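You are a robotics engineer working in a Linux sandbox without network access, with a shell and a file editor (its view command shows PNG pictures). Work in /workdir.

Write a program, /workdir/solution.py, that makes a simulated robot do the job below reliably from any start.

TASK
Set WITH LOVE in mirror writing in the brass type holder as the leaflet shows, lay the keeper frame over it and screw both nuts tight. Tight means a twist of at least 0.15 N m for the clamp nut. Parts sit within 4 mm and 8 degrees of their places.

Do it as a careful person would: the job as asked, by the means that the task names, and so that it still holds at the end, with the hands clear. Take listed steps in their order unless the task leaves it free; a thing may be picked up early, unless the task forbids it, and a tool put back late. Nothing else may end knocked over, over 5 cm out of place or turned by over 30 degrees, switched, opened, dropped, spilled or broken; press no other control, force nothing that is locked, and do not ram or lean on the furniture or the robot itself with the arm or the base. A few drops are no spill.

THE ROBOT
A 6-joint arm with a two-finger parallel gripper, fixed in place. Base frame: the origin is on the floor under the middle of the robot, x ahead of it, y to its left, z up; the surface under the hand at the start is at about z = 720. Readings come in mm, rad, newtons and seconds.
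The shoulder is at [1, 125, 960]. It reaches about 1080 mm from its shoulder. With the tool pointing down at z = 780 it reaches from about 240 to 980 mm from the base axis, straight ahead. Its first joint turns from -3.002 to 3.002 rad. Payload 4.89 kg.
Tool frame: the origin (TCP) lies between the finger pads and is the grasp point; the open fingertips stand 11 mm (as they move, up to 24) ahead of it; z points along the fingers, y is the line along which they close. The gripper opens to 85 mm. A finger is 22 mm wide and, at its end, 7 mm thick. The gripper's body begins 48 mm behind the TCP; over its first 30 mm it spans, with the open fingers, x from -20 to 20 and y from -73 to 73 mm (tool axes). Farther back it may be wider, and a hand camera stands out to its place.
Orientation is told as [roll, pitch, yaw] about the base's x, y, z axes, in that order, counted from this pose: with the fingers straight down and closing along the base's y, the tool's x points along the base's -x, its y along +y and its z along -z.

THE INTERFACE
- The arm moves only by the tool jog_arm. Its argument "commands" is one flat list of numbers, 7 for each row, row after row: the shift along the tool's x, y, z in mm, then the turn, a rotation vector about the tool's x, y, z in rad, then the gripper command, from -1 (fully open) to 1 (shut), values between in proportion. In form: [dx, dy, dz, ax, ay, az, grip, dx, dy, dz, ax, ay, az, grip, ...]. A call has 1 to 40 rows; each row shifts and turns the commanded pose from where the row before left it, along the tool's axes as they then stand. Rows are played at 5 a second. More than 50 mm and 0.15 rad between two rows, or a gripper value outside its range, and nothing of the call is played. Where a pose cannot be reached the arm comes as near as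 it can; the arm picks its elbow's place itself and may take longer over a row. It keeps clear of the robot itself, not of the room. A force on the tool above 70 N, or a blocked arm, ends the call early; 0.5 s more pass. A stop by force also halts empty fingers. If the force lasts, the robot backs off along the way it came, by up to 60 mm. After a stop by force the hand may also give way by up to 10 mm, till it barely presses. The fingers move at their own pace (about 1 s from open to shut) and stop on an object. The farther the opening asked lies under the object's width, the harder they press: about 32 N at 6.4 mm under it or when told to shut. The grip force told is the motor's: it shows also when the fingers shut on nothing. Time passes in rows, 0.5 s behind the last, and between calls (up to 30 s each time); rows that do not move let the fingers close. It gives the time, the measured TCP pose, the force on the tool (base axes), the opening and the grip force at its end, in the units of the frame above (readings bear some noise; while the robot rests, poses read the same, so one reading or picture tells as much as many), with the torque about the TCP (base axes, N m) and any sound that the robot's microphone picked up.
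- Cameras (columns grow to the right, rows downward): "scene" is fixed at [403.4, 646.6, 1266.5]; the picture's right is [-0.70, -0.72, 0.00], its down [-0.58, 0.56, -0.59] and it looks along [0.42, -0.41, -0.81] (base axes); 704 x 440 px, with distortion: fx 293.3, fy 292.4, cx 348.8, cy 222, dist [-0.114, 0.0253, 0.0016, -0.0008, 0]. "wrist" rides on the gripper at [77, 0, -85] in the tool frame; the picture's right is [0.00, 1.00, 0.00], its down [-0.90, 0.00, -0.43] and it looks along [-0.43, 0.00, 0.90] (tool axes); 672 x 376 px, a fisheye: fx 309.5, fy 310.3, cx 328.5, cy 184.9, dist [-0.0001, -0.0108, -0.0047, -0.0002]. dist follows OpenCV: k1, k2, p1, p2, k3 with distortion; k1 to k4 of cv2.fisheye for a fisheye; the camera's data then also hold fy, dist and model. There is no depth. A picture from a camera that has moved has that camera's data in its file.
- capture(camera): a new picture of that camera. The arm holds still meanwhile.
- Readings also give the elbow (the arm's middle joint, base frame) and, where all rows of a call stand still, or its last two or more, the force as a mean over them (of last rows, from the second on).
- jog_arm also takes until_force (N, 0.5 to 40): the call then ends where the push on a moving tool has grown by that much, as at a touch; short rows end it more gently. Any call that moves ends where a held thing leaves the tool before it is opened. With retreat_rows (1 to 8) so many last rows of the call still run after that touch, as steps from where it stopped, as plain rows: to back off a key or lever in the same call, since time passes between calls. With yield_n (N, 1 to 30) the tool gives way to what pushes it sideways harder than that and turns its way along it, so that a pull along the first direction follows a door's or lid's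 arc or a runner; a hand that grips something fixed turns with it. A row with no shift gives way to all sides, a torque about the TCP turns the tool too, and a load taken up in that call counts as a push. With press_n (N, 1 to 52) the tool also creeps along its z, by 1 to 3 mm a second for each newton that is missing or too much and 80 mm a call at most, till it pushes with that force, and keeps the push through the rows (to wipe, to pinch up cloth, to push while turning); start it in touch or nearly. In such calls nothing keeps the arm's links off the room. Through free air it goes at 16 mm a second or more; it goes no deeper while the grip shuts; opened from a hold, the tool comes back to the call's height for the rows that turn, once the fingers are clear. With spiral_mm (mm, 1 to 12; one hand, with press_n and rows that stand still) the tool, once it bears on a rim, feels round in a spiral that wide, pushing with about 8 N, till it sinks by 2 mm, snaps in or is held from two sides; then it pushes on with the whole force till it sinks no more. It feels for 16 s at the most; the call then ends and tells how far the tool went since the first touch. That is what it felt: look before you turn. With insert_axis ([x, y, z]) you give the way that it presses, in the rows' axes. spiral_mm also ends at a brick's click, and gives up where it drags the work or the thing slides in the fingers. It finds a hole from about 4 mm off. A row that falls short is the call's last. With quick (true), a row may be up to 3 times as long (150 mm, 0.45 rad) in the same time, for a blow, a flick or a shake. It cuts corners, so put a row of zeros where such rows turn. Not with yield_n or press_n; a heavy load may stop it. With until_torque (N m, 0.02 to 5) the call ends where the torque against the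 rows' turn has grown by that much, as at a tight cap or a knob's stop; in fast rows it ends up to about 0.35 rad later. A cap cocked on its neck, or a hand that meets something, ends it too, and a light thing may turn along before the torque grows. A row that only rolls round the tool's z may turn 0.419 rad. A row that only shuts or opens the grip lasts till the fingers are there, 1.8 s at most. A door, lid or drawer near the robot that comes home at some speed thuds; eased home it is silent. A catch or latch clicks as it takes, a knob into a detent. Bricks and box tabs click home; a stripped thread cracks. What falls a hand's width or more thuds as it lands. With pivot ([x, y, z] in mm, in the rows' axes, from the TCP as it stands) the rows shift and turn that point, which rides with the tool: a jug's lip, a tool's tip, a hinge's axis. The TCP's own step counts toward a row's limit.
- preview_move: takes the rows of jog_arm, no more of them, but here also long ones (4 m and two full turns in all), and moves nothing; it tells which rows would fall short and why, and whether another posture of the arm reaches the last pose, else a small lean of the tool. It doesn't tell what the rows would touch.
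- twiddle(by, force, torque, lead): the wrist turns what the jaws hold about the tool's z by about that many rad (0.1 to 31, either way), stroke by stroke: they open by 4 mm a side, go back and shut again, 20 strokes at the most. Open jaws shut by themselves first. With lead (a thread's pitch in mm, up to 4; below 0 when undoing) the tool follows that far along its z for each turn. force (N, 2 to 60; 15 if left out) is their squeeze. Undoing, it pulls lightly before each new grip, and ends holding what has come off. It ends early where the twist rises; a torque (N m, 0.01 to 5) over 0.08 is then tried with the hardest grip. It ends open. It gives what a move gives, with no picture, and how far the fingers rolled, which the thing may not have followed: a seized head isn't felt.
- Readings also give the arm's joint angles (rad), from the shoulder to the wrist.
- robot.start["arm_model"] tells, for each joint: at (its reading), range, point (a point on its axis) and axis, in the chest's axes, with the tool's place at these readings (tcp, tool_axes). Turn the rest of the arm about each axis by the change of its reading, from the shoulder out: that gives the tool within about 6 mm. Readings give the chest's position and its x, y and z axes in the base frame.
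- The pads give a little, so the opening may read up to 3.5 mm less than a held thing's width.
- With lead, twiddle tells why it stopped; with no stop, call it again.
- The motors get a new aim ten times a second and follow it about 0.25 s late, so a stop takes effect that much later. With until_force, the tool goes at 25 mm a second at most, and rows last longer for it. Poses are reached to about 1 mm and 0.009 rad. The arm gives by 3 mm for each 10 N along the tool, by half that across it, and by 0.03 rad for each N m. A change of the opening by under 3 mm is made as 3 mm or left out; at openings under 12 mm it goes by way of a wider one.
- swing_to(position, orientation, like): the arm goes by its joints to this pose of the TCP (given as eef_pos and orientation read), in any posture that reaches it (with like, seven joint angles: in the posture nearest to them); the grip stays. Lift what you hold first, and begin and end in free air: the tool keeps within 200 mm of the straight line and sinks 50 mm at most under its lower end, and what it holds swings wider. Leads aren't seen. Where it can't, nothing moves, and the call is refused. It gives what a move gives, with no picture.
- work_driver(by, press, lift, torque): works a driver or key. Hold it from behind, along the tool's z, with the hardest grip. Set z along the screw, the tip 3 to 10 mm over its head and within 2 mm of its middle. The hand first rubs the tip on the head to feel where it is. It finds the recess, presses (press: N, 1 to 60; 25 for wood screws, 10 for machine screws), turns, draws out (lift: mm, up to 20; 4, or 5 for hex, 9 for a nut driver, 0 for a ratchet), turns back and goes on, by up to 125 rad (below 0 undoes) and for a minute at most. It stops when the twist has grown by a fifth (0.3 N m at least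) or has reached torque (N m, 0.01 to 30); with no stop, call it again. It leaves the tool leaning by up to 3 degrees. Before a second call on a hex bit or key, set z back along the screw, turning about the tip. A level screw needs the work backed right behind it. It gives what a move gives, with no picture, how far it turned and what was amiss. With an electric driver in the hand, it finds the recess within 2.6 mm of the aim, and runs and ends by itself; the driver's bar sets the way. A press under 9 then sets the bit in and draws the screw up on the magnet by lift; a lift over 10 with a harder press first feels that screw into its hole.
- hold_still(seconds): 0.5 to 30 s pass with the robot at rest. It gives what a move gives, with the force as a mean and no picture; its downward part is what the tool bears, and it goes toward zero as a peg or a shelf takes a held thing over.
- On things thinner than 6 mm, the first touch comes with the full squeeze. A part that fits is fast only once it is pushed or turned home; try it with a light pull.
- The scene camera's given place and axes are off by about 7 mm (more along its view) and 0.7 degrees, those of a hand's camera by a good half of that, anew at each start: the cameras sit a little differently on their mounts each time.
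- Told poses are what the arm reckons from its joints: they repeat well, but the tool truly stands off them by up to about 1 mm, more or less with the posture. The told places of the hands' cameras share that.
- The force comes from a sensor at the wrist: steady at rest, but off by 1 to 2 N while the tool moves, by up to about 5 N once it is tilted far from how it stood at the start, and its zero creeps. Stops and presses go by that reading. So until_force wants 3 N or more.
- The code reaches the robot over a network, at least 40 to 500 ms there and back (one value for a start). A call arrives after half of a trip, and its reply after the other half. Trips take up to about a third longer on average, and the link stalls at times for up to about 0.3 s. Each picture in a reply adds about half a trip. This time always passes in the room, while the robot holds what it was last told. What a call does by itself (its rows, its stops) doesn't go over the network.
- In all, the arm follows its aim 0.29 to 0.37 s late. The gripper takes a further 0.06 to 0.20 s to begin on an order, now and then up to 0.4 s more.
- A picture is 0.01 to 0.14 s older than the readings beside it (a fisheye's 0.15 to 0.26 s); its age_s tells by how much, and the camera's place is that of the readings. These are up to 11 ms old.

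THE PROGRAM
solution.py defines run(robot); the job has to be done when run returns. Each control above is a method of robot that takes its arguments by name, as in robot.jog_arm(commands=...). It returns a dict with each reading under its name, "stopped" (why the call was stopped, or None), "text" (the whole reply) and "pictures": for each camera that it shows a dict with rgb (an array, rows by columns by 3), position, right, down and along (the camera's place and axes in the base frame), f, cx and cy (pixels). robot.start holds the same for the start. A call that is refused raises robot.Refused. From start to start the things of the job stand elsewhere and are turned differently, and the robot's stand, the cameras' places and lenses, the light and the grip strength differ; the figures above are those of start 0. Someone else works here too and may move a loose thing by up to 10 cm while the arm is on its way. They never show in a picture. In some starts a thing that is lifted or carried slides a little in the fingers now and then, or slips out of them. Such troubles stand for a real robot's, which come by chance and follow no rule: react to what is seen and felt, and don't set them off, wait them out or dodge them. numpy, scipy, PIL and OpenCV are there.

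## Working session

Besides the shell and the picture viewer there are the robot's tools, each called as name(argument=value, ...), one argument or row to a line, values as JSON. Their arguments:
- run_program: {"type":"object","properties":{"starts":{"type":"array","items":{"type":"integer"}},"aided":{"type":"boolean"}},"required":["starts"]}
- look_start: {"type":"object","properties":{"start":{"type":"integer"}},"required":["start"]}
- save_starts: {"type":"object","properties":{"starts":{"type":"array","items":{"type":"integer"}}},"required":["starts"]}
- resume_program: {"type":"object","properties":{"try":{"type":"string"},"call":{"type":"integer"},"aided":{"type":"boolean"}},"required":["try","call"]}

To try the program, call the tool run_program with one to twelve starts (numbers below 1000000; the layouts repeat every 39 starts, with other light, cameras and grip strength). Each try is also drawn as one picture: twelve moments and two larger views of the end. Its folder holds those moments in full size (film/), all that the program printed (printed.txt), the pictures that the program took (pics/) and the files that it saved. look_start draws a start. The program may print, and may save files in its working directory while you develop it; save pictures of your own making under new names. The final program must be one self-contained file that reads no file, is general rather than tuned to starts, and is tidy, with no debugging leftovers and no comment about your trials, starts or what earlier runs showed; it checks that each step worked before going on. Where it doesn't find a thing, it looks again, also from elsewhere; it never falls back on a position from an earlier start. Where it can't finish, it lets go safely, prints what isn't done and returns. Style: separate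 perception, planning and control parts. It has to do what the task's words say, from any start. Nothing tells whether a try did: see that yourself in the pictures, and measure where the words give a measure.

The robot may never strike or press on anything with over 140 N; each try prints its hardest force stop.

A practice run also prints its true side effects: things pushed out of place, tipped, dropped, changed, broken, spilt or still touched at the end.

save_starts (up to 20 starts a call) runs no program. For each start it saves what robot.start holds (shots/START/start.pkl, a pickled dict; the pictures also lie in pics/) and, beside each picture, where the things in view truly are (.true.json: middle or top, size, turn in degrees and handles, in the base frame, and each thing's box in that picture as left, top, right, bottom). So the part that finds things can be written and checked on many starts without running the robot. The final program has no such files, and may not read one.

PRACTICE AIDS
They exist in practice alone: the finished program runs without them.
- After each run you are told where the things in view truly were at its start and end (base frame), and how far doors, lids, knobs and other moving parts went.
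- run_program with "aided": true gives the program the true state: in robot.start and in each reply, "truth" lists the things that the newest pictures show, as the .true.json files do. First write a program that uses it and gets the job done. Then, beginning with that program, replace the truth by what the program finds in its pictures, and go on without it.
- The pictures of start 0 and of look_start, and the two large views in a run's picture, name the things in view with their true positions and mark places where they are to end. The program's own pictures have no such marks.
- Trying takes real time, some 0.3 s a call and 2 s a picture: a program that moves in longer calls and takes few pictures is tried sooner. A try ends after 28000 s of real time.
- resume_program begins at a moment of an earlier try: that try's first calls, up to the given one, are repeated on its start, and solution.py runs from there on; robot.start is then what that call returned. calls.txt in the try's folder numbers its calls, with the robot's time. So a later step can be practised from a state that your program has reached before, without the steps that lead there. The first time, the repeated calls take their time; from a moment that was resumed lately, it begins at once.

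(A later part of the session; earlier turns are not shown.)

```bash
cd /workdir; for f in runs/019*/full.txt; do grep -B3 -A2 -E ">>>.*(left the tool|left the fingers)" $f | cut -c1-190 | grep -v STOP; done; grep -h "held d" runs/025*/full.txt runs/023*/full.txt | cut -c1-120 | awk 'NR%1==0' | head -120
```

```text
[254 509s]     feel False [-243.  -116.4   18.6] left 1.1 w 31.9
[256 512s]   took w 19.9 F 32
[257 514s] >>> Could not yet set the letter H: a move was cut short (stopped in row 3: the held thing left the tool; the commanded pose is now the measured one).
[264 522s]   survey K(-200,-75)0.69 | O(-160,-141)0.65 | V(80,-172)0.65 | N(-150,-10)0.70 |  (260,-30)0.57 | E(-112,-119)0.66 | nut(190,70)0.78 | nut(-190,70)0.76 | L(16,-52)0.64 | H(-241,-1
[268 530s]   examine [-240.5 -118.7] 'H' at [-240.5 -118.7   -1.5] yaw 135 T0 q0.82 s0.78 l0.40
--
[477 935s]     feel True [87.1 -0.1 45.5] left 6.2 w 20.7
[550 1070s] >>> Could not yet screw the first nut tight: the nut is not on its stud.
[551 1071s] >>> While making safe: a move was cut short (stopped in row 3: the held thing left the tool; the commanded pose is now the measured one).
[560 1092s]   examine [ 73.  111.9] none
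[564 1102s]   examine [-190.    69.5] 'nut' at [-190.    69.5    5.1] yaw 45 T0 q0.62 s0.70 l1.30
--
[772 1447s]     feel False [159.7  -0.1  16.8] left 0.4 w 33.9
[774 1450s]   took w 22.1 F 32
[775 1451s] >>> Could not yet screw the first nut tight: a move was cut short (stopped in row 5: the held thing left the tool; the commanded pose is now the measured one).
[782 1461s]   survey K(-200,-75)0.69 | N(-150,-10)0.70 | nut(116,1)0.45 | ?(190,71) | ?(73,111)
[790 1482s]   examine [ 72.7 112.2] none
[169 320s]     feel False [ 276.4 -145.7   19. ] left 0.4 w 32.0
[171 323s]   took w 20.0 F 25
[172 328s] >>> Could not yet set the spacer: a move was cut short (stopped in row 25: the held thing left the tool; the commanded pose is now the measured one).
[179 337s]   survey K(-200,-75)0.60 | O(-223,-21)0.57 | N(-150,-10)0.60 | L(-192,-143)0.53 | V(230,-128)0.56 | E(18,-164)0.48 | nut(-190,70)0.61 | nut(190,70)0.60 |  (95,-72)0.26
[187 358s]   examine [ 95.4 -73.8] ' ' at [ 95.4 -73.8  -9.9] yaw -119 T90 q0.69 s0.48 l0.38
--
[265 526s]     feel False [-224.5  -18.5   18.3] left 0.7 w 32.3
[267 529s]   took w 20.0 F 25
[268 531s] >>> Could not yet set the letter O: a move was cut short (stopped in row 7: the held thing left the tool; the commanded pose is now the measured one).
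[275 540s]   survey K(-200,-74)0.60 | N(-150,-9)0.60 | V(229,-129)0.56 | E(17,-164)0.48 | nut(-190,70)0.61 | nut(190,69)0.60 | N(-174,-69)0.18
[283 561s]   examine [-172.7  -68.3] 'O' at [-172.7  -68.3   -4.4] yaw 57 T90 q0.64 s0.60 l0.38
--
[435 890s]     feel True [86.2  0.1 41.4] left 2.7 w 20.8
[496 998s] >>> Could not yet screw the first nut tight: the nut is not on its stud.
[497 999s] >>> While making safe: a move was cut short (stopped in row 3: the held thing left the tool; the commanded pose is now the measured one).
[506 1021s]   examine [ 72.3 112.4] none
[510 1030s]   examine [-190.    69.8] 'nut' at [-190.    69.8    5.1] yaw 45 T0 q0.53 s0.70 l1.42
[77 205s]     held d [-0.  -0.4  0.8] rot [-0.1  0.  -0. ] sup 0.69 ['TRUE', array([ 0.2,  0.4, -0.4]), 0]
[101 258s]     held d [-0.  -0.2 -0.2] rot [-0.   0.1  0. ] sup 0.73 ['TRUE', array([ 0. , -0.7, -0.2]), 0]
[125 305s]     held d [-0.  -0.4  0.5] rot [-0.1  0.1  0. ] sup 0.75 ['TRUE', array([ 0.7, -0.5, -0.3]), 0]
[176 410s]     held d [-0.  -0.4  0.3] rot [-0.1 -0.   0. ] sup 0.59 ['TRUE', array([-0.1, -0.7,  0.3]), 0]
[208 480s]     held d [ 0.  -0.   0.1] rot [-0.  0. -0.] sup 0.58 ['TRUE', array([-0.7, -0.5,  0.6]), 0]
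[237 546s]     held d [-0.  -0.3  1. ] rot [-0.1  0.1 -0. ] sup 0.55 ['TRUE', array([ 0.2, -0.4,  1.1]), 2]
[260 596s]     held d [-0.  -0.3  0.2] rot [-0.  0.  0.] sup 0.60 ['TRUE', array([ 0.6,  0.1, -0.5]), 0]
[289 664s]     held d [-0.  -0.4 -0.4] rot [-0.1 -0.   0. ] sup 0.58 ['TRUE', array([-0.7, -0.8, -0.4]), 0]
[315 710s]     held d [-0.  -0.3 -0.7] rot [-0.1  0.1  0. ] sup 0.76 ['TRUE', array([-0.7, -0.3, -0.2]), 0]
[341 752s]     held d [-0.4 -0.3  0.2] rot [-0.  -0.  -0.2] sup 0.89 ['TRUE', array([ 0.1, -0.3, -0.5]), 1]
[371 814s]     held d [ 0.  -0.1 -0.5] rot [-0.  0.  0.] sup 0.45 ['TRUE', array([ 0.1,  0.3, -2.3]), 0]
[584 1205s]     held d [ 0.  -0.2 -0.4] rot [-0.  0.  0.] sup 0.65 ['TRUE', array([-0.2,  0.2, -1.2]), 0]
[77 213s]     held d [-0.   0.2  5. ] rot [ 0.1  0.  -0. ] sup 0.74 ['TRUE', array([-0. , -0.9,  4.6]), 1]
[102 261s]     held d [-0.   0.2  0.2] rot [ 0.  0. -0.] sup 0.62 ['TRUE', array([-0.6, -1. , -0.1]), 0]
[154 396s]     held d [-0.   0.1 -0. ] rot [0.  0.1 0. ] sup 0.67 ['TRUE', array([-0.5, -0.4,  0.1]), 0]
[184 469s]     held d [-0.   0.1  0.5] rot [-0.  0. -0.] sup 0.72 ['TRUE', array([ 0. ,  0. , -0.2]), 1]
[210 528s]     held d [-0.   0.2  0.8] rot [0. 0. 0.] sup 0.62 ['TRUE', array([-0.6, -1. ,  0.2]), 0]
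[233 580s]     held d [-0.   0.2  0.7] rot [0.1 0.  0. ] sup 0.63 ['TRUE', array([-0.4, -1.3,  0.1]), 1]
[286 715s]     held d [-0.   0.2  0.5] rot [ 0.  0. -0.] sup 0.58 ['TRUE', array([-0.7, -1. , -0.1]), 1]
[312 764s]     held d [-0.   0.  -0.3] rot [ 0.  0. -0.] sup 0.67 ['TRUE', array([-0.8, -0.4, -0.5]), 0]
[387 944s]     held d [-0.   0.2 -0.9] rot [0.1 0.1 0. ] sup 0.67 ['TRUE', array([-0.8, -0.1,  0. ]), 0]
[413 992s]     held d [-0.5  0.2 -0. ] rot [-0.  0. -0.] sup 0.86 ['TRUE', array([-1.3, -0.4, -0.7]), 1]
[442 1055s]     held d [-0.   0.1 -0.7] rot [0. 0. 0.] sup 0.74 ['TRUE', array([-0. ,  0.9, -0.7]), 0]
[661 1508s]     held d [0.  0.1 0.2] rot [0. 0. 0.] sup 0.77 ['TRUE', array([ 0.3,  0.7, -0.4]), 0]
[86 252s]     held d [-0.   0.1  0.3] rot [ 0.  0. -0.] sup 0.73 ['TRUE', array([0.1, 0.1, 1.2]), 0]
[110 302s]     held d [-0.   0.   3.2] rot [0.  0.1 0. ] sup 0.66 ['TRUE', array([ 0.3, -0.3,  4.3]), 1]
[133 351s]     held d [-0.  -0.   0.1] rot [-0.   0.1  0. ] sup 0.76 ['TRUE', array([ 0.4, -0.3,  1.2]), 0]
[157 404s]     held d [-0. -0. -0.] rot [ 0. -0. -0.] sup 0.71 ['TRUE', array([-0.2, -0.5,  0.5]), 0]
[206 514s]     held d [-0.   0.   0.9] rot [-0.   0.1 -0. ] sup 0.67 ['TRUE', array([ 0.9, -0.7,  1. ]), 0]
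[256 639s]     held d [-0.  0. -1.] rot [-0.  0. -0.] sup 0.61 ['TRUE', array([ 0.1, -0.2,  1.6]), 0]
[281 690s]     held d [-0.  -0.   0.5] rot [0.  0.1 0. ] sup 0.62 ['TRUE', array([0.6, 0.2, 0.8]), 0]
[349 885s]     held d [-0.   0.  -0.5] rot [-0.  0.  0.] sup 0.66 ['TRUE', array([-0.2,  0.2,  1.1]), 0]
[396 1008s]     held d [-0.   0.   0.4] rot [ 0.   0.1 -0. ] sup 0.87 ['TRUE', array([ 1.2, -0.1,  1.1]), 0]
[420 1066s]     held d [ 0.  -0.  -0.1] rot [-0.   0.1 -0. ] sup 0.70 ['TRUE', array([0.4, 0.5, 1.1]), 0]
[443 1112s]     held d [-0.   0.  -0.1] rot [-0.   0.2 -0. ] sup 0.82 ['TRUE', array([ 0.1,  0. , -0.2]), 0]
[472 1179s]     held d [ 0.  -0.1  0.3] rot [-0.   0.1  0. ] sup 0.70 ['TRUE', array([ 0. ,  0.1, -0.5]), 1]
[742 1721s]     held d [-0.  -0.   0.9] rot [-0.  0.  0.] sup 0.75 ['TRUE', array([-0.3, -0.5,  0.1]), 0]
[108 244s]     held d [-0.  -0.  -0.1] rot [ 0. -0. -0.] sup 0.66 ['TRUE', array([-0.4, -0. , -0. ]), 0]
[158 369s]     held d [-0.   0.1 -1.4] rot [ 0.   0.1 -0. ] sup 0.64 ['TRUE', array([-0.1, -0.6, -0.3]), 0]
[244 555s]     held d [-0.  -0.  -0.8] rot [0. 0. 0.] sup 0.66 ['TRUE', array([ 0. , -0.2,  0.5]), 0]
[270 604s]     held d [ 0.  -0.  -0.2] rot [ 0.  0. -0.] sup 0.69 ['TRUE', array([ 0.5, -0.7, -0.6]), 0]
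[295 652s]     held d [ 0.   0.  -1.5] rot [ 0. -0. -0.] sup 0.67 ['TRUE', array([ 0.2, -0.4, -0. ]), 0]
[320 699s]     held d [-0.   0.1 -1.2] rot [0.  0.1 0. ] sup 0.70 ['TRUE', array([-0.2, -0.6,  0.1]), 0]
[347 750s]     held d [ 0.   0.  -0.3] rot [0. 0. 0.] sup 0.59 ['TRUE', array([-0.3, -0.3,  0.1]), 0]
[371 800s]     held d [-0.  -0.  -0.1] rot [-0.  0. -0.] sup 0.60 ['TRUE', array([ 0.4, -0.3,  0.1]), 0]
[422 915s]     held d [0.  0.  6.5] rot [ 0. -0. -0.] sup 0.77 ['TRUE', array([ 0.2, -0.6,  4.8]), 2]
[447 959s]     held d [-0.7  0.   0.3] rot [0.  0.1 0.1] sup 0.91 ['TRUE', array([-0.7, -0.5,  0. ]), 0]
[476 1021s]     held d [ 0.  -0.  -0.1] rot [-0.  0.  0.] sup 0.79 ['TRUE', array([-0.9,  0.3, -0.8]), 0]
[678 1417s]     held d [ 0.  -0.1  0.7] rot [-0.  0.  0.] sup 0.76 ['TRUE', array([ 0.4,  0.2, -0.5]), 1]
[108 248s]     held d [-0.  -0.1  0.9] rot [-0. -0.  0.] sup 0.58 ['TRUE', array([-0.6, -0.2,  1.4]), 0]
[156 353s]     held d [ 0.  -0.1  0.2] rot [-0.  0.  0.] sup 0.73 ['TRUE', array([-0.1, -0.2,  1.2]), 0]
[181 396s]     held d [-0.  -0.2  1.5] rot [-0.1  0.  -0. ] sup 0.63 ['TRUE', array([0.5, 0.3, 0.9]), 0]
[205 448s]     held d [-0.  -0.2  3.9] rot [-0.  0.  0.] sup 0.64 ['TRUE', array([ 0. , -0.4,  3.8]), 0]
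[229 490s]     held d [-0.  -0.1  0.7] rot [-0.  0. -0.] sup 0.65 ['TRUE', array([-0.3, -0.6,  1.4]), 0]
[254 542s]     held d [-0.  -0.2  1.8] rot [-0.  0. -0.] sup 0.67 ['TRUE', array([-0.3,  0. ,  4.3]), 0]
[280 592s]     held d [-0.  -0.1  1.1] rot [-0. -0.  0.] sup 0.57 ['TRUE', array([-0.9, -0.2,  1.1]), 0]
[304 636s]     held d [-0.  -0.2  1.3] rot [-0.1  0.1 -0. ] sup 0.67 ['TRUE', array([ 0. , -0.4,  1.7]), 0]
[328 687s]     held d [-0.  -0.1  0.2] rot [-0.  0. -0.] sup 0.60 ['TRUE', array([-0.8, -0.4,  1.3]), 0]
[52 112s]     held d [-0.  -0.1 -0.2] rot [-0. -0. -0.] sup 0.79 ['TRUE', array([-0.6, -0.5, -0.4]), 0]
[76 154s]     held d [-0.  -0.  -0.4] rot [-0.   0.1  0. ] sup 0.88 ['TRUE', array([-1. ,  0. ,  0.2]), 0]
[99 202s]     held d [-0.  -0.1  0.1] rot [-0.   0.1  0. ] sup 0.70 ['TRUE', array([-0.3, -0.3, -0.3]), 0]
[123 249s]     held d [-0.   0.   0.5] rot [ 0. -0. -0.] sup 0.71 ['TRUE', array([ 0.1, -0.1, -0.2]), 0]
[156 309s]     held d [ 0. -0. -0.] rot [-0.  0. -0.] sup 0.70 ['TRUE', array([-1. , -0.5,  0.1]), 0]
[180 352s]     held d [-0.   0.   0.7] rot [0.  0.1 0. ] sup 0.85 ['TRUE', array([ 0.6, -0.1, -0.6]), 0]
[205 396s]     held d [-0.  -0.  -0.2] rot [-0.   0.1 -0. ] sup 0.73 ['TRUE', array([-0.9, -0.4, -0.8]), 0]
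[229 450s]     held d [-0.  0.  0.] rot [ 0.  0. -0.] sup 0.68 ['TRUE', array([-0.7,  0.2, -0.3]), 0]
[254 494s]     held d [-0.  -0.  -0.8] rot [-0.   0.1  0. ] sup 0.79 ['TRUE', array([-0.9, -0.4,  0.2]), 0]
[295 570s]     held d [ 0.1 -0.   0.8] rot [0.  0.  0.2] sup 0.82 ['TRUE', array([-0.7, -0.6, -0. ]), 0]
[324 630s]     held d [ 0.  -0.   0.9] rot [-0.  0.  0.] sup 0.70 ['TRUE', array([-0.2,  0.6, -0.3]), 1]
[526 1012s]     held d [ 0.  -0.1  1.1] rot [-0.  0.  0.] sup 0.76 ['TRUE', array([ 0.1, -0. , -0.3]), 0]
[77 207s]     held d [-0.  0.  1.] rot [0. 0. 0.] sup 0.75 ['TRUE', array([ 0.3, -0.6, -0.3]), 0]
[102 262s]     held d [ 0.  -0.  -0.3] rot [-0.  0. -0.] sup 0.64 ['TRUE', array([ 0.2, -0.9,  0.3]), 0]
[127 309s]     held d [-0. -0.  0.] rot [-0.   0.1  0. ] sup 0.67 ['TRUE', array([0.7, 0.2, 0.4]), 0]
[151 353s]     held d [-0.   0.  -0.2] rot [-0. -0.  0.] sup 0.63 ['TRUE', array([-1.2, -0.3,  0.6]), 0]
[175 401s]     held d [ 0.   0.  -0.5] rot [ 0. -0. -0.] sup 0.66 ['TRUE', array([-0.3, -0.1,  0.2]), 0]
[204 468s]     held d [-0.   0.1  0.4] rot [-0.   0.1 -0. ] sup 0.62 ['TRUE', array([ 0.9, -0.1, -0.2]), 1]
[229 511s]     held d [-0.   0.1  0.2] rot [ 0. -0.  0.] sup 0.65 ['TRUE', array([-0.1, -0.1, -0.2]), 0]
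[258 579s]     held d [-0.   0.   0.6] rot [-0.  0. -0.] sup 0.56 ['TRUE', array([ 0. , -0.5,  0.4]), 1]
[283 624s]     held d [-0.  0. -1.] rot [-0.  0. -0.] sup 0.67 ['TRUE', array([ 0.6, -0.3, -1. ]), 0]
[96 224s]     held d [0.  0.  0.4] rot [0. 0. 0.] sup 0.65 ['TRUE', array([1.4, 0.6, 0.8]), 0]
[119 272s]     held d [-0.  -0.1 -0.6] rot [-0.   0.1  0. ] sup 0.61 ['TRUE', array([1.2, 0.9, 0.6]), 0]
[142 311s]     held d [-0.  -0.1  0.2] rot [-0.  0.  0.] sup 0.58 ['TRUE', array([0.6, 0.2, 0.6]), 0]
[166 358s]     held d [-0.  -0.   1.2] rot [-0. -0.  0.] sup 0.63 ['TRUE', array([ 1.5, -0.2,  0.7]), 0]
[192 412s]     held d [-0.   0.   0.3] rot [ 0. -0. -0.] sup 0.62 ['TRUE', array([1.5, 0.1, 0.4]), 0]
[216 451s]     held d [-0.   0.1 -0.7] rot [ 0.   0.1 -0. ] sup 0.64 ['TRUE', array([ 0.6, -0. ,  0.8]), 0]
[263 559s]     held d [0.  0.1 0. ] rot [ 0.  0. -0.] sup 0.60 ['TRUE', array([ 1.2, -0.2,  0.8]), 0]
[286 605s]     held d [ 0.  -0.   0.1] rot [-0.  0. -0.] sup 0.53 ['TRUE', array([ 1.2, -0.1, -0.2]), 0]
[310 650s]     held d [-0.   0.  -0.3] rot [ 0.   0.1 -0. ] sup 0.66 ['TRUE', array([1.5, 0.4, 0.2]), 0]
[337 690s]     held d [-0.6  0.1  0.2] rot [-0.  -0.2 -0.3] sup 0.83 ['TRUE', array([ 0.1,  0.4, -0.2]), 0]
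[369 748s]     held d [-0.  -0.1 -0.7] rot [-0.  0.  0.] sup 0.78 ['TRUE', array([-1.5, -0.8, -0.9]), 1]
[723 1257s]     held d [-0.   0.   0.7] rot [ 0.  0. -0.] sup 0.61 ['TRUE', array([-1.1,  0.3,  0.3]), 0]
[72 206s]     held d [-0.   0.   0.5] rot [-0.  0. -0.] sup 0.88 ['TRUE', array([ 0.8, -0.2, -0.2]), 0]
[101 262s]     held d [ 0.  -0.   0.4] rot [-0.  0.  0.] sup 0.82 ['TRUE', array([ 0.5, -0.3,  0.1]), 0]
[125 311s]     held d [-0.  -0.  -0.7] rot [-0.   0.1  0. ] sup 0.76 ['TRUE', array([ 0.4, -0. ,  0.3]), 0]
[174 441s]     held d [-0.  -0.   0.2] rot [-0.  0. -0.] sup 0.73 ['TRUE', array([ 0.3, -0.2, -0.5]), 0]
[200 502s]     held d [-0.   0.   0.9] rot [0. 0. 0.] sup 0.74 ['TRUE', array([ 0.7, -0.2,  0.1]), 0]
[224 552s]     held d [ 0.  -0.1  0.4] rot [ 0.  0. -0.] sup 0.74 ['TRUE', array([-0.4,  0.2,  0.3]), 0]
[249 610s]     held d [0.  0.1 0.3] rot [ 0.  0. -0.] sup 0.72 ['TRUE', array([ 0.6, -0.2, -1.1]), 0]
[272 659s]     held d [-0.   0.1  0.9] rot [ 0. -0. -0.] sup 0.70 ['TRUE', array([0.2, 0.3, 0. ]), 0]
[297 710s]     held d [-0.  -0.  -0.1] rot [ 0. -0. -0.] sup 0.87 ['TRUE', array([-0.1,  0.6, -0.1]), 0]
[324 761s]     held d [-0.2  0.1  0.2] rot [-0.   0.3  0.2] sup 0.89 ['TRUE', array([-0.4, -0.2, -0.5]), 0]
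[353 827s]     held d [ 0.   0.  -0.2] rot [-0.  0.  0.] sup 0.73 ['TRUE', array([-0.8,  0.2, -1.7]), 0]
[564 1257s]     held d [ 0.  -0.   1.2] rot [-0.  0.  0.] sup 0.71 ['TRUE', array([-0.2,  0.8, -1.2]), 1]
[64 168s]     held d [-0.  -0.1 -0.4] rot [-0.1  0.  -0. ] sup 0.64 ['TRUE', array([ 0.1, -0.6, -0.7]), 0]
[88 216s]     held d [-0.  -0.1 -1.1] rot [-0.  0. -0.] sup 0.61 ['TRUE', array([ 0.5, -0.5, -0.5]), 0]
[114 269s]     held d [-0.  -0.1 -0.1] rot [-0.  0. -0.] sup 0.63 ['TRUE', array([-0.3, -0.5, -0.2]), 0]
[138 318s]     held d [-0.   0.  -0.5] rot [ 0. -0.  0.] sup 0.65 ['TRUE', array([-0.2, -1.1, -1.3]), 0]
[161 363s]     held d [-0.  -0.1 -0.6] rot [-0. -0. -0.] sup 0.61 ['TRUE', array([-0.4, -0.7,  0.6]), 0]
[187 415s]     held d [ 0.   0.  -1.2] rot [ 0. -0. -0.] sup 0.64 ['TRUE', array([-0.2, -1.1, -0.8]), 0]
[212 464s]     held d [ 0.  -0.1 -0.3] rot [ 0.  -0.1  0. ] sup 0.75 ['TRUE', array([ 0. ,  1.1, -0.2]), 0]
[239 518s]     held d [-0.  -0.   0.1] rot [ 0.  0. -0.] sup 0.54 ['TRUE', array([ 0.1, -0.6, -1. ]), 1]
[264 574s]     held d [-0.  -0.  -0.1] rot [0.  0.1 0. ] sup 0.68 ['TRUE', array([-0.1, -0.6, -0.3]), 0]
[289 620s]     held d [-0.2 -0.  -0.2] rot [-0.  -0.2 -0.1] sup 0.85 ['TRUE', array([-0. , -1.1, -0.4]), 1]
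[318 682s]     held d [-0.  -0.  -0.7] rot [-0.  0. -0.] sup 0.76 ['TRUE', array([-1.2,  0.6, -1.3]), 1]
[563 1167s]     held d [-0.  -0.1  0.4] rot [-0.  0. -0.] sup 0.57 ['TRUE', array([-0.1,  0.1, -1. ]), 0]
```

```bash
cd /workdir; grep -B22 -A12 ">>> Could not yet set the letter H" runs/025_start32/full.txt | cut -c1-190;  grep -B6 -A8 ">>> Could not yet set the letter H" runs/025_start13/full.txt | cut -c1-190; grep -B12 -A8 ">>> Could not yet set the letter E: the f" runs/025_start33/full.txt | cut -c1-190
```

```text
[114 312s]     feel True [31.3  0.2 33.9] left 3.8 w 20.1
[120 323s]     seated 'I' [-0.4  0.6] q0.53 s0.78
[125 332s]   examine [ -19.6 -174.1] 'T' at [ -19.6 -174.1  -11.6] yaw -101 T0 q0.65 s0.88 l0.25
[125 332s]   take 'T' lean 0 open 32 span 20.0
[129 343s]     feel False [ -18.2 -169.9    8.7] left 0.5 w 32.5
[131 347s]   took w 20.1 F 26
[133 351s]     held d [-0.  -0.   0.1] rot [-0.   0.1  0. ] sup 0.76 ['TRUE', array([ 0.4, -0.3,  1.2]), 0]
[135 358s]     feel True [19.6 -0.  26.5] left 5.6 w 20.1
[137 362s]     feel True [22.1 -0.1 27.5] left 4.0 w 20.1
[143 373s]     seated 'T' [-0.   0.2] q0.65 s0.79
[148 382s]   examine [-318.6  -37.6] 'H' at [-318.6  -37.6  -11.7] yaw 82 T0 q0.67 s0.77 l0.43
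[148 382s]   take 'H' lean 0 open 32 span 20.0
[153 396s]     feel False [-318.9  -40.4   11.9] left 0.3 w 32.0
[155 400s]   took w 20.1 F 26
[157 404s]     held d [-0. -0. -0.] rot [ 0. -0. -0.] sup 0.71 ['TRUE', array([-0.2, -0.5,  0.5]), 0]
[159 410s]     feel True [ 5.8  0.  32.6] left 8.6 w 20.1
[162 416s]     feel True [ 6.   1.5 38.6] left 14.6 w 20.1
[168 427s]     feel True [ 5.9 -2.  38.2] left 14.2 w 20.1
[172 436s]     feel True [ 4.2  0.4 32.6] left 8.6 w 20.1
[175 443s]     feel True [ 7.1  0.3 32.4] left 8.4 w 20.1
[178 449s]     feel True [ 5.7  2.9 38.4] left 14.4 w 20.1
[181 456s]     feel True [ 5.7 -2.6 38. ] left 14.0 w 20.1
[182 457s] >>> Could not yet set the letter H: it does not go into the pocket.
[183 459s]   put [  0. -60. -13.] T0
[185 465s]     feel True [ -1.7 -62.4  24.5] left 6.7 w 20.1
[194 485s]   examine [ -0.7 -60.2] 'H' at [ -0.7 -60.2  -1.5] yaw -122 T0 q0.71 s0.80 l0.41
[198 495s]   examine [ -0.6 -60.3] 'H' at [ -0.6 -60.3  -1.5] yaw 59 T0 q0.71 s0.84 l0.38
[198 495s]   take 'H' lean 0 open 32 span 20.0
[202 508s]     feel False [ -2.3 -62.6  18.7] left 0.4 w 32.5
[204 511s]   took w 20.1 F 26
[206 514s]     held d [-0.   0.   0.9] rot [-0.   0.1 -0. ] sup 0.67 ['TRUE', array([ 0.9, -0.7,  1. ]), 0]
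[209 523s]     feel True [ 5.7  0.3 26.6] left 5.0 w 20.1
[211 526s]     feel True [ 7.9  0.2 27.9] left 4.3 w 20.1
[217 537s]     seated 'H' [-0.1  0.4] q0.67 s0.79
[226 560s]   examine [  67.2 -168. ] ' ' at [  67.2 -168.   -19.9] yaw 104 T90 q0.55 s0.62 l0.46
[128 312s]     feel True [20.2 -0.2 25.9] left 5.4 w 20.0
[130 315s]     feel True [21.7 -0.6 27.1] left 4.5 w 20.0
[136 325s]     seated 'T' [ 0.4 -0.1] q0.68 s0.75
[141 333s]   examine [-317.5  -16.8] 'H' at [-317.5  -16.8  -11.5] yaw 93 T0 q0.69 s0.80 l0.41
[141 333s]   take 'H' lean 0 open 32 span 20.0
[145 342s]     feel False [-317.8  -14.2   11.6] left 0.5 w 32.1
[148 347s] >>> Could not yet set the letter H: the fingers did not close on the letter H.
[159 371s]   examine [-317.5  -16.8] none
[163 382s]   survey K(-201,-75)0.64 | L(-166,-163)0.63 | N(-151,-10)0.65 | V(313,-135)0.68 |  (224,-113)0.60 | O(-10,-89)0.61 | nut(-191,69)0.69 | nut(189,70)0.67 | E(219,-164)0.61 | H(-361,
[167 390s]   examine [-360.6   26.7] 'H' at [-360.6   26.7  -12.2] yaw 85 T0 q0.69 s0.82 l0.41
[167 390s]   take 'H' lean 0 open 32 span 20.0
[172 403s]     feel False [-361.4   23.6    8. ] left 0.6 w 32.1
[174 406s]   took w 20.0 F 44
[176 410s]     held d [-0.  -0.4  0.3] rot [-0.1 -0.   0. ] sup 0.59 ['TRUE', array([-0.1, -0.7,  0.3]), 0]
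[179 417s]     feel True [ 5.  -0.1 26.4] left 5.5 w 20.0
[358 772s]     seated 'O' [-0.1  0.6] q0.68 s0.77
[363 780s]   examine [ 51.4 -68. ] 'V' at [ 51.4 -68.   -1.9] yaw -137 T0 q0.76 s0.88 l0.35
[363 780s]   take 'V' lean 0 open 32 span 20.0
[367 791s]     feel False [ 54.  -65.7  18.5] left 0.1 w 31.5
[369 794s]   took w 20.0 F 44
[371 800s]     held d [-0.  -0.  -0.1] rot [-0.  0. -0.] sup 0.60 ['TRUE', array([ 0.4, -0.3,  0.1]), 0]
[374 807s]     feel True [-48.4  -0.2  26.6] left 5.9 w 20.0
[376 811s]     feel True [-46.2  -0.2  27.8] left 4.2 w 20.0
[382 821s]     seated 'V' [-0.1  0.2] q0.62 s0.79
[387 830s]   examine [ 259.9 -102.3] 'E' at [ 259.9 -102.3   -1.8] yaw -180 T0 q0.72 s0.81 l0.22
[387 830s]   take 'E' lean 0 open 32 span 20.0
[392 844s]     feel False [ 264.5 -102.5   18.1] left 0.7 w 32.4
[395 849s] >>> Could not yet set the letter E: the fingers did not close on the letter E.
[406 873s]   examine [ 259.9 -102.3] none
[410 884s]   survey K(-201,-75)0.66 | N(-151,-10)0.66 | nut(189,70)0.71 | nut(-190,70)0.70 | E(275,-45)0.56
[414 892s]   examine [275.1 -44.4] 'E' at [275.1 -44.4  -1.9] yaw 176 T0 q0.72 s0.82 l0.23
[414 892s]   take 'E' lean 0 open 32 span 20.0
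[418 905s]     feel False [279.8 -45.2  17.6] left 1.0 w 32.0
[420 908s]   took w 20.0 F 44
[422 915s]     held d [0.  0.  6.5] rot [ 0. -0. -0.] sup 0.77 ['TRUE', array([ 0.2, -0.6,  4.8]), 2]
[424 921s]     feel True [-63.1   0.3  30.9] left 4.5 w 20.0
```

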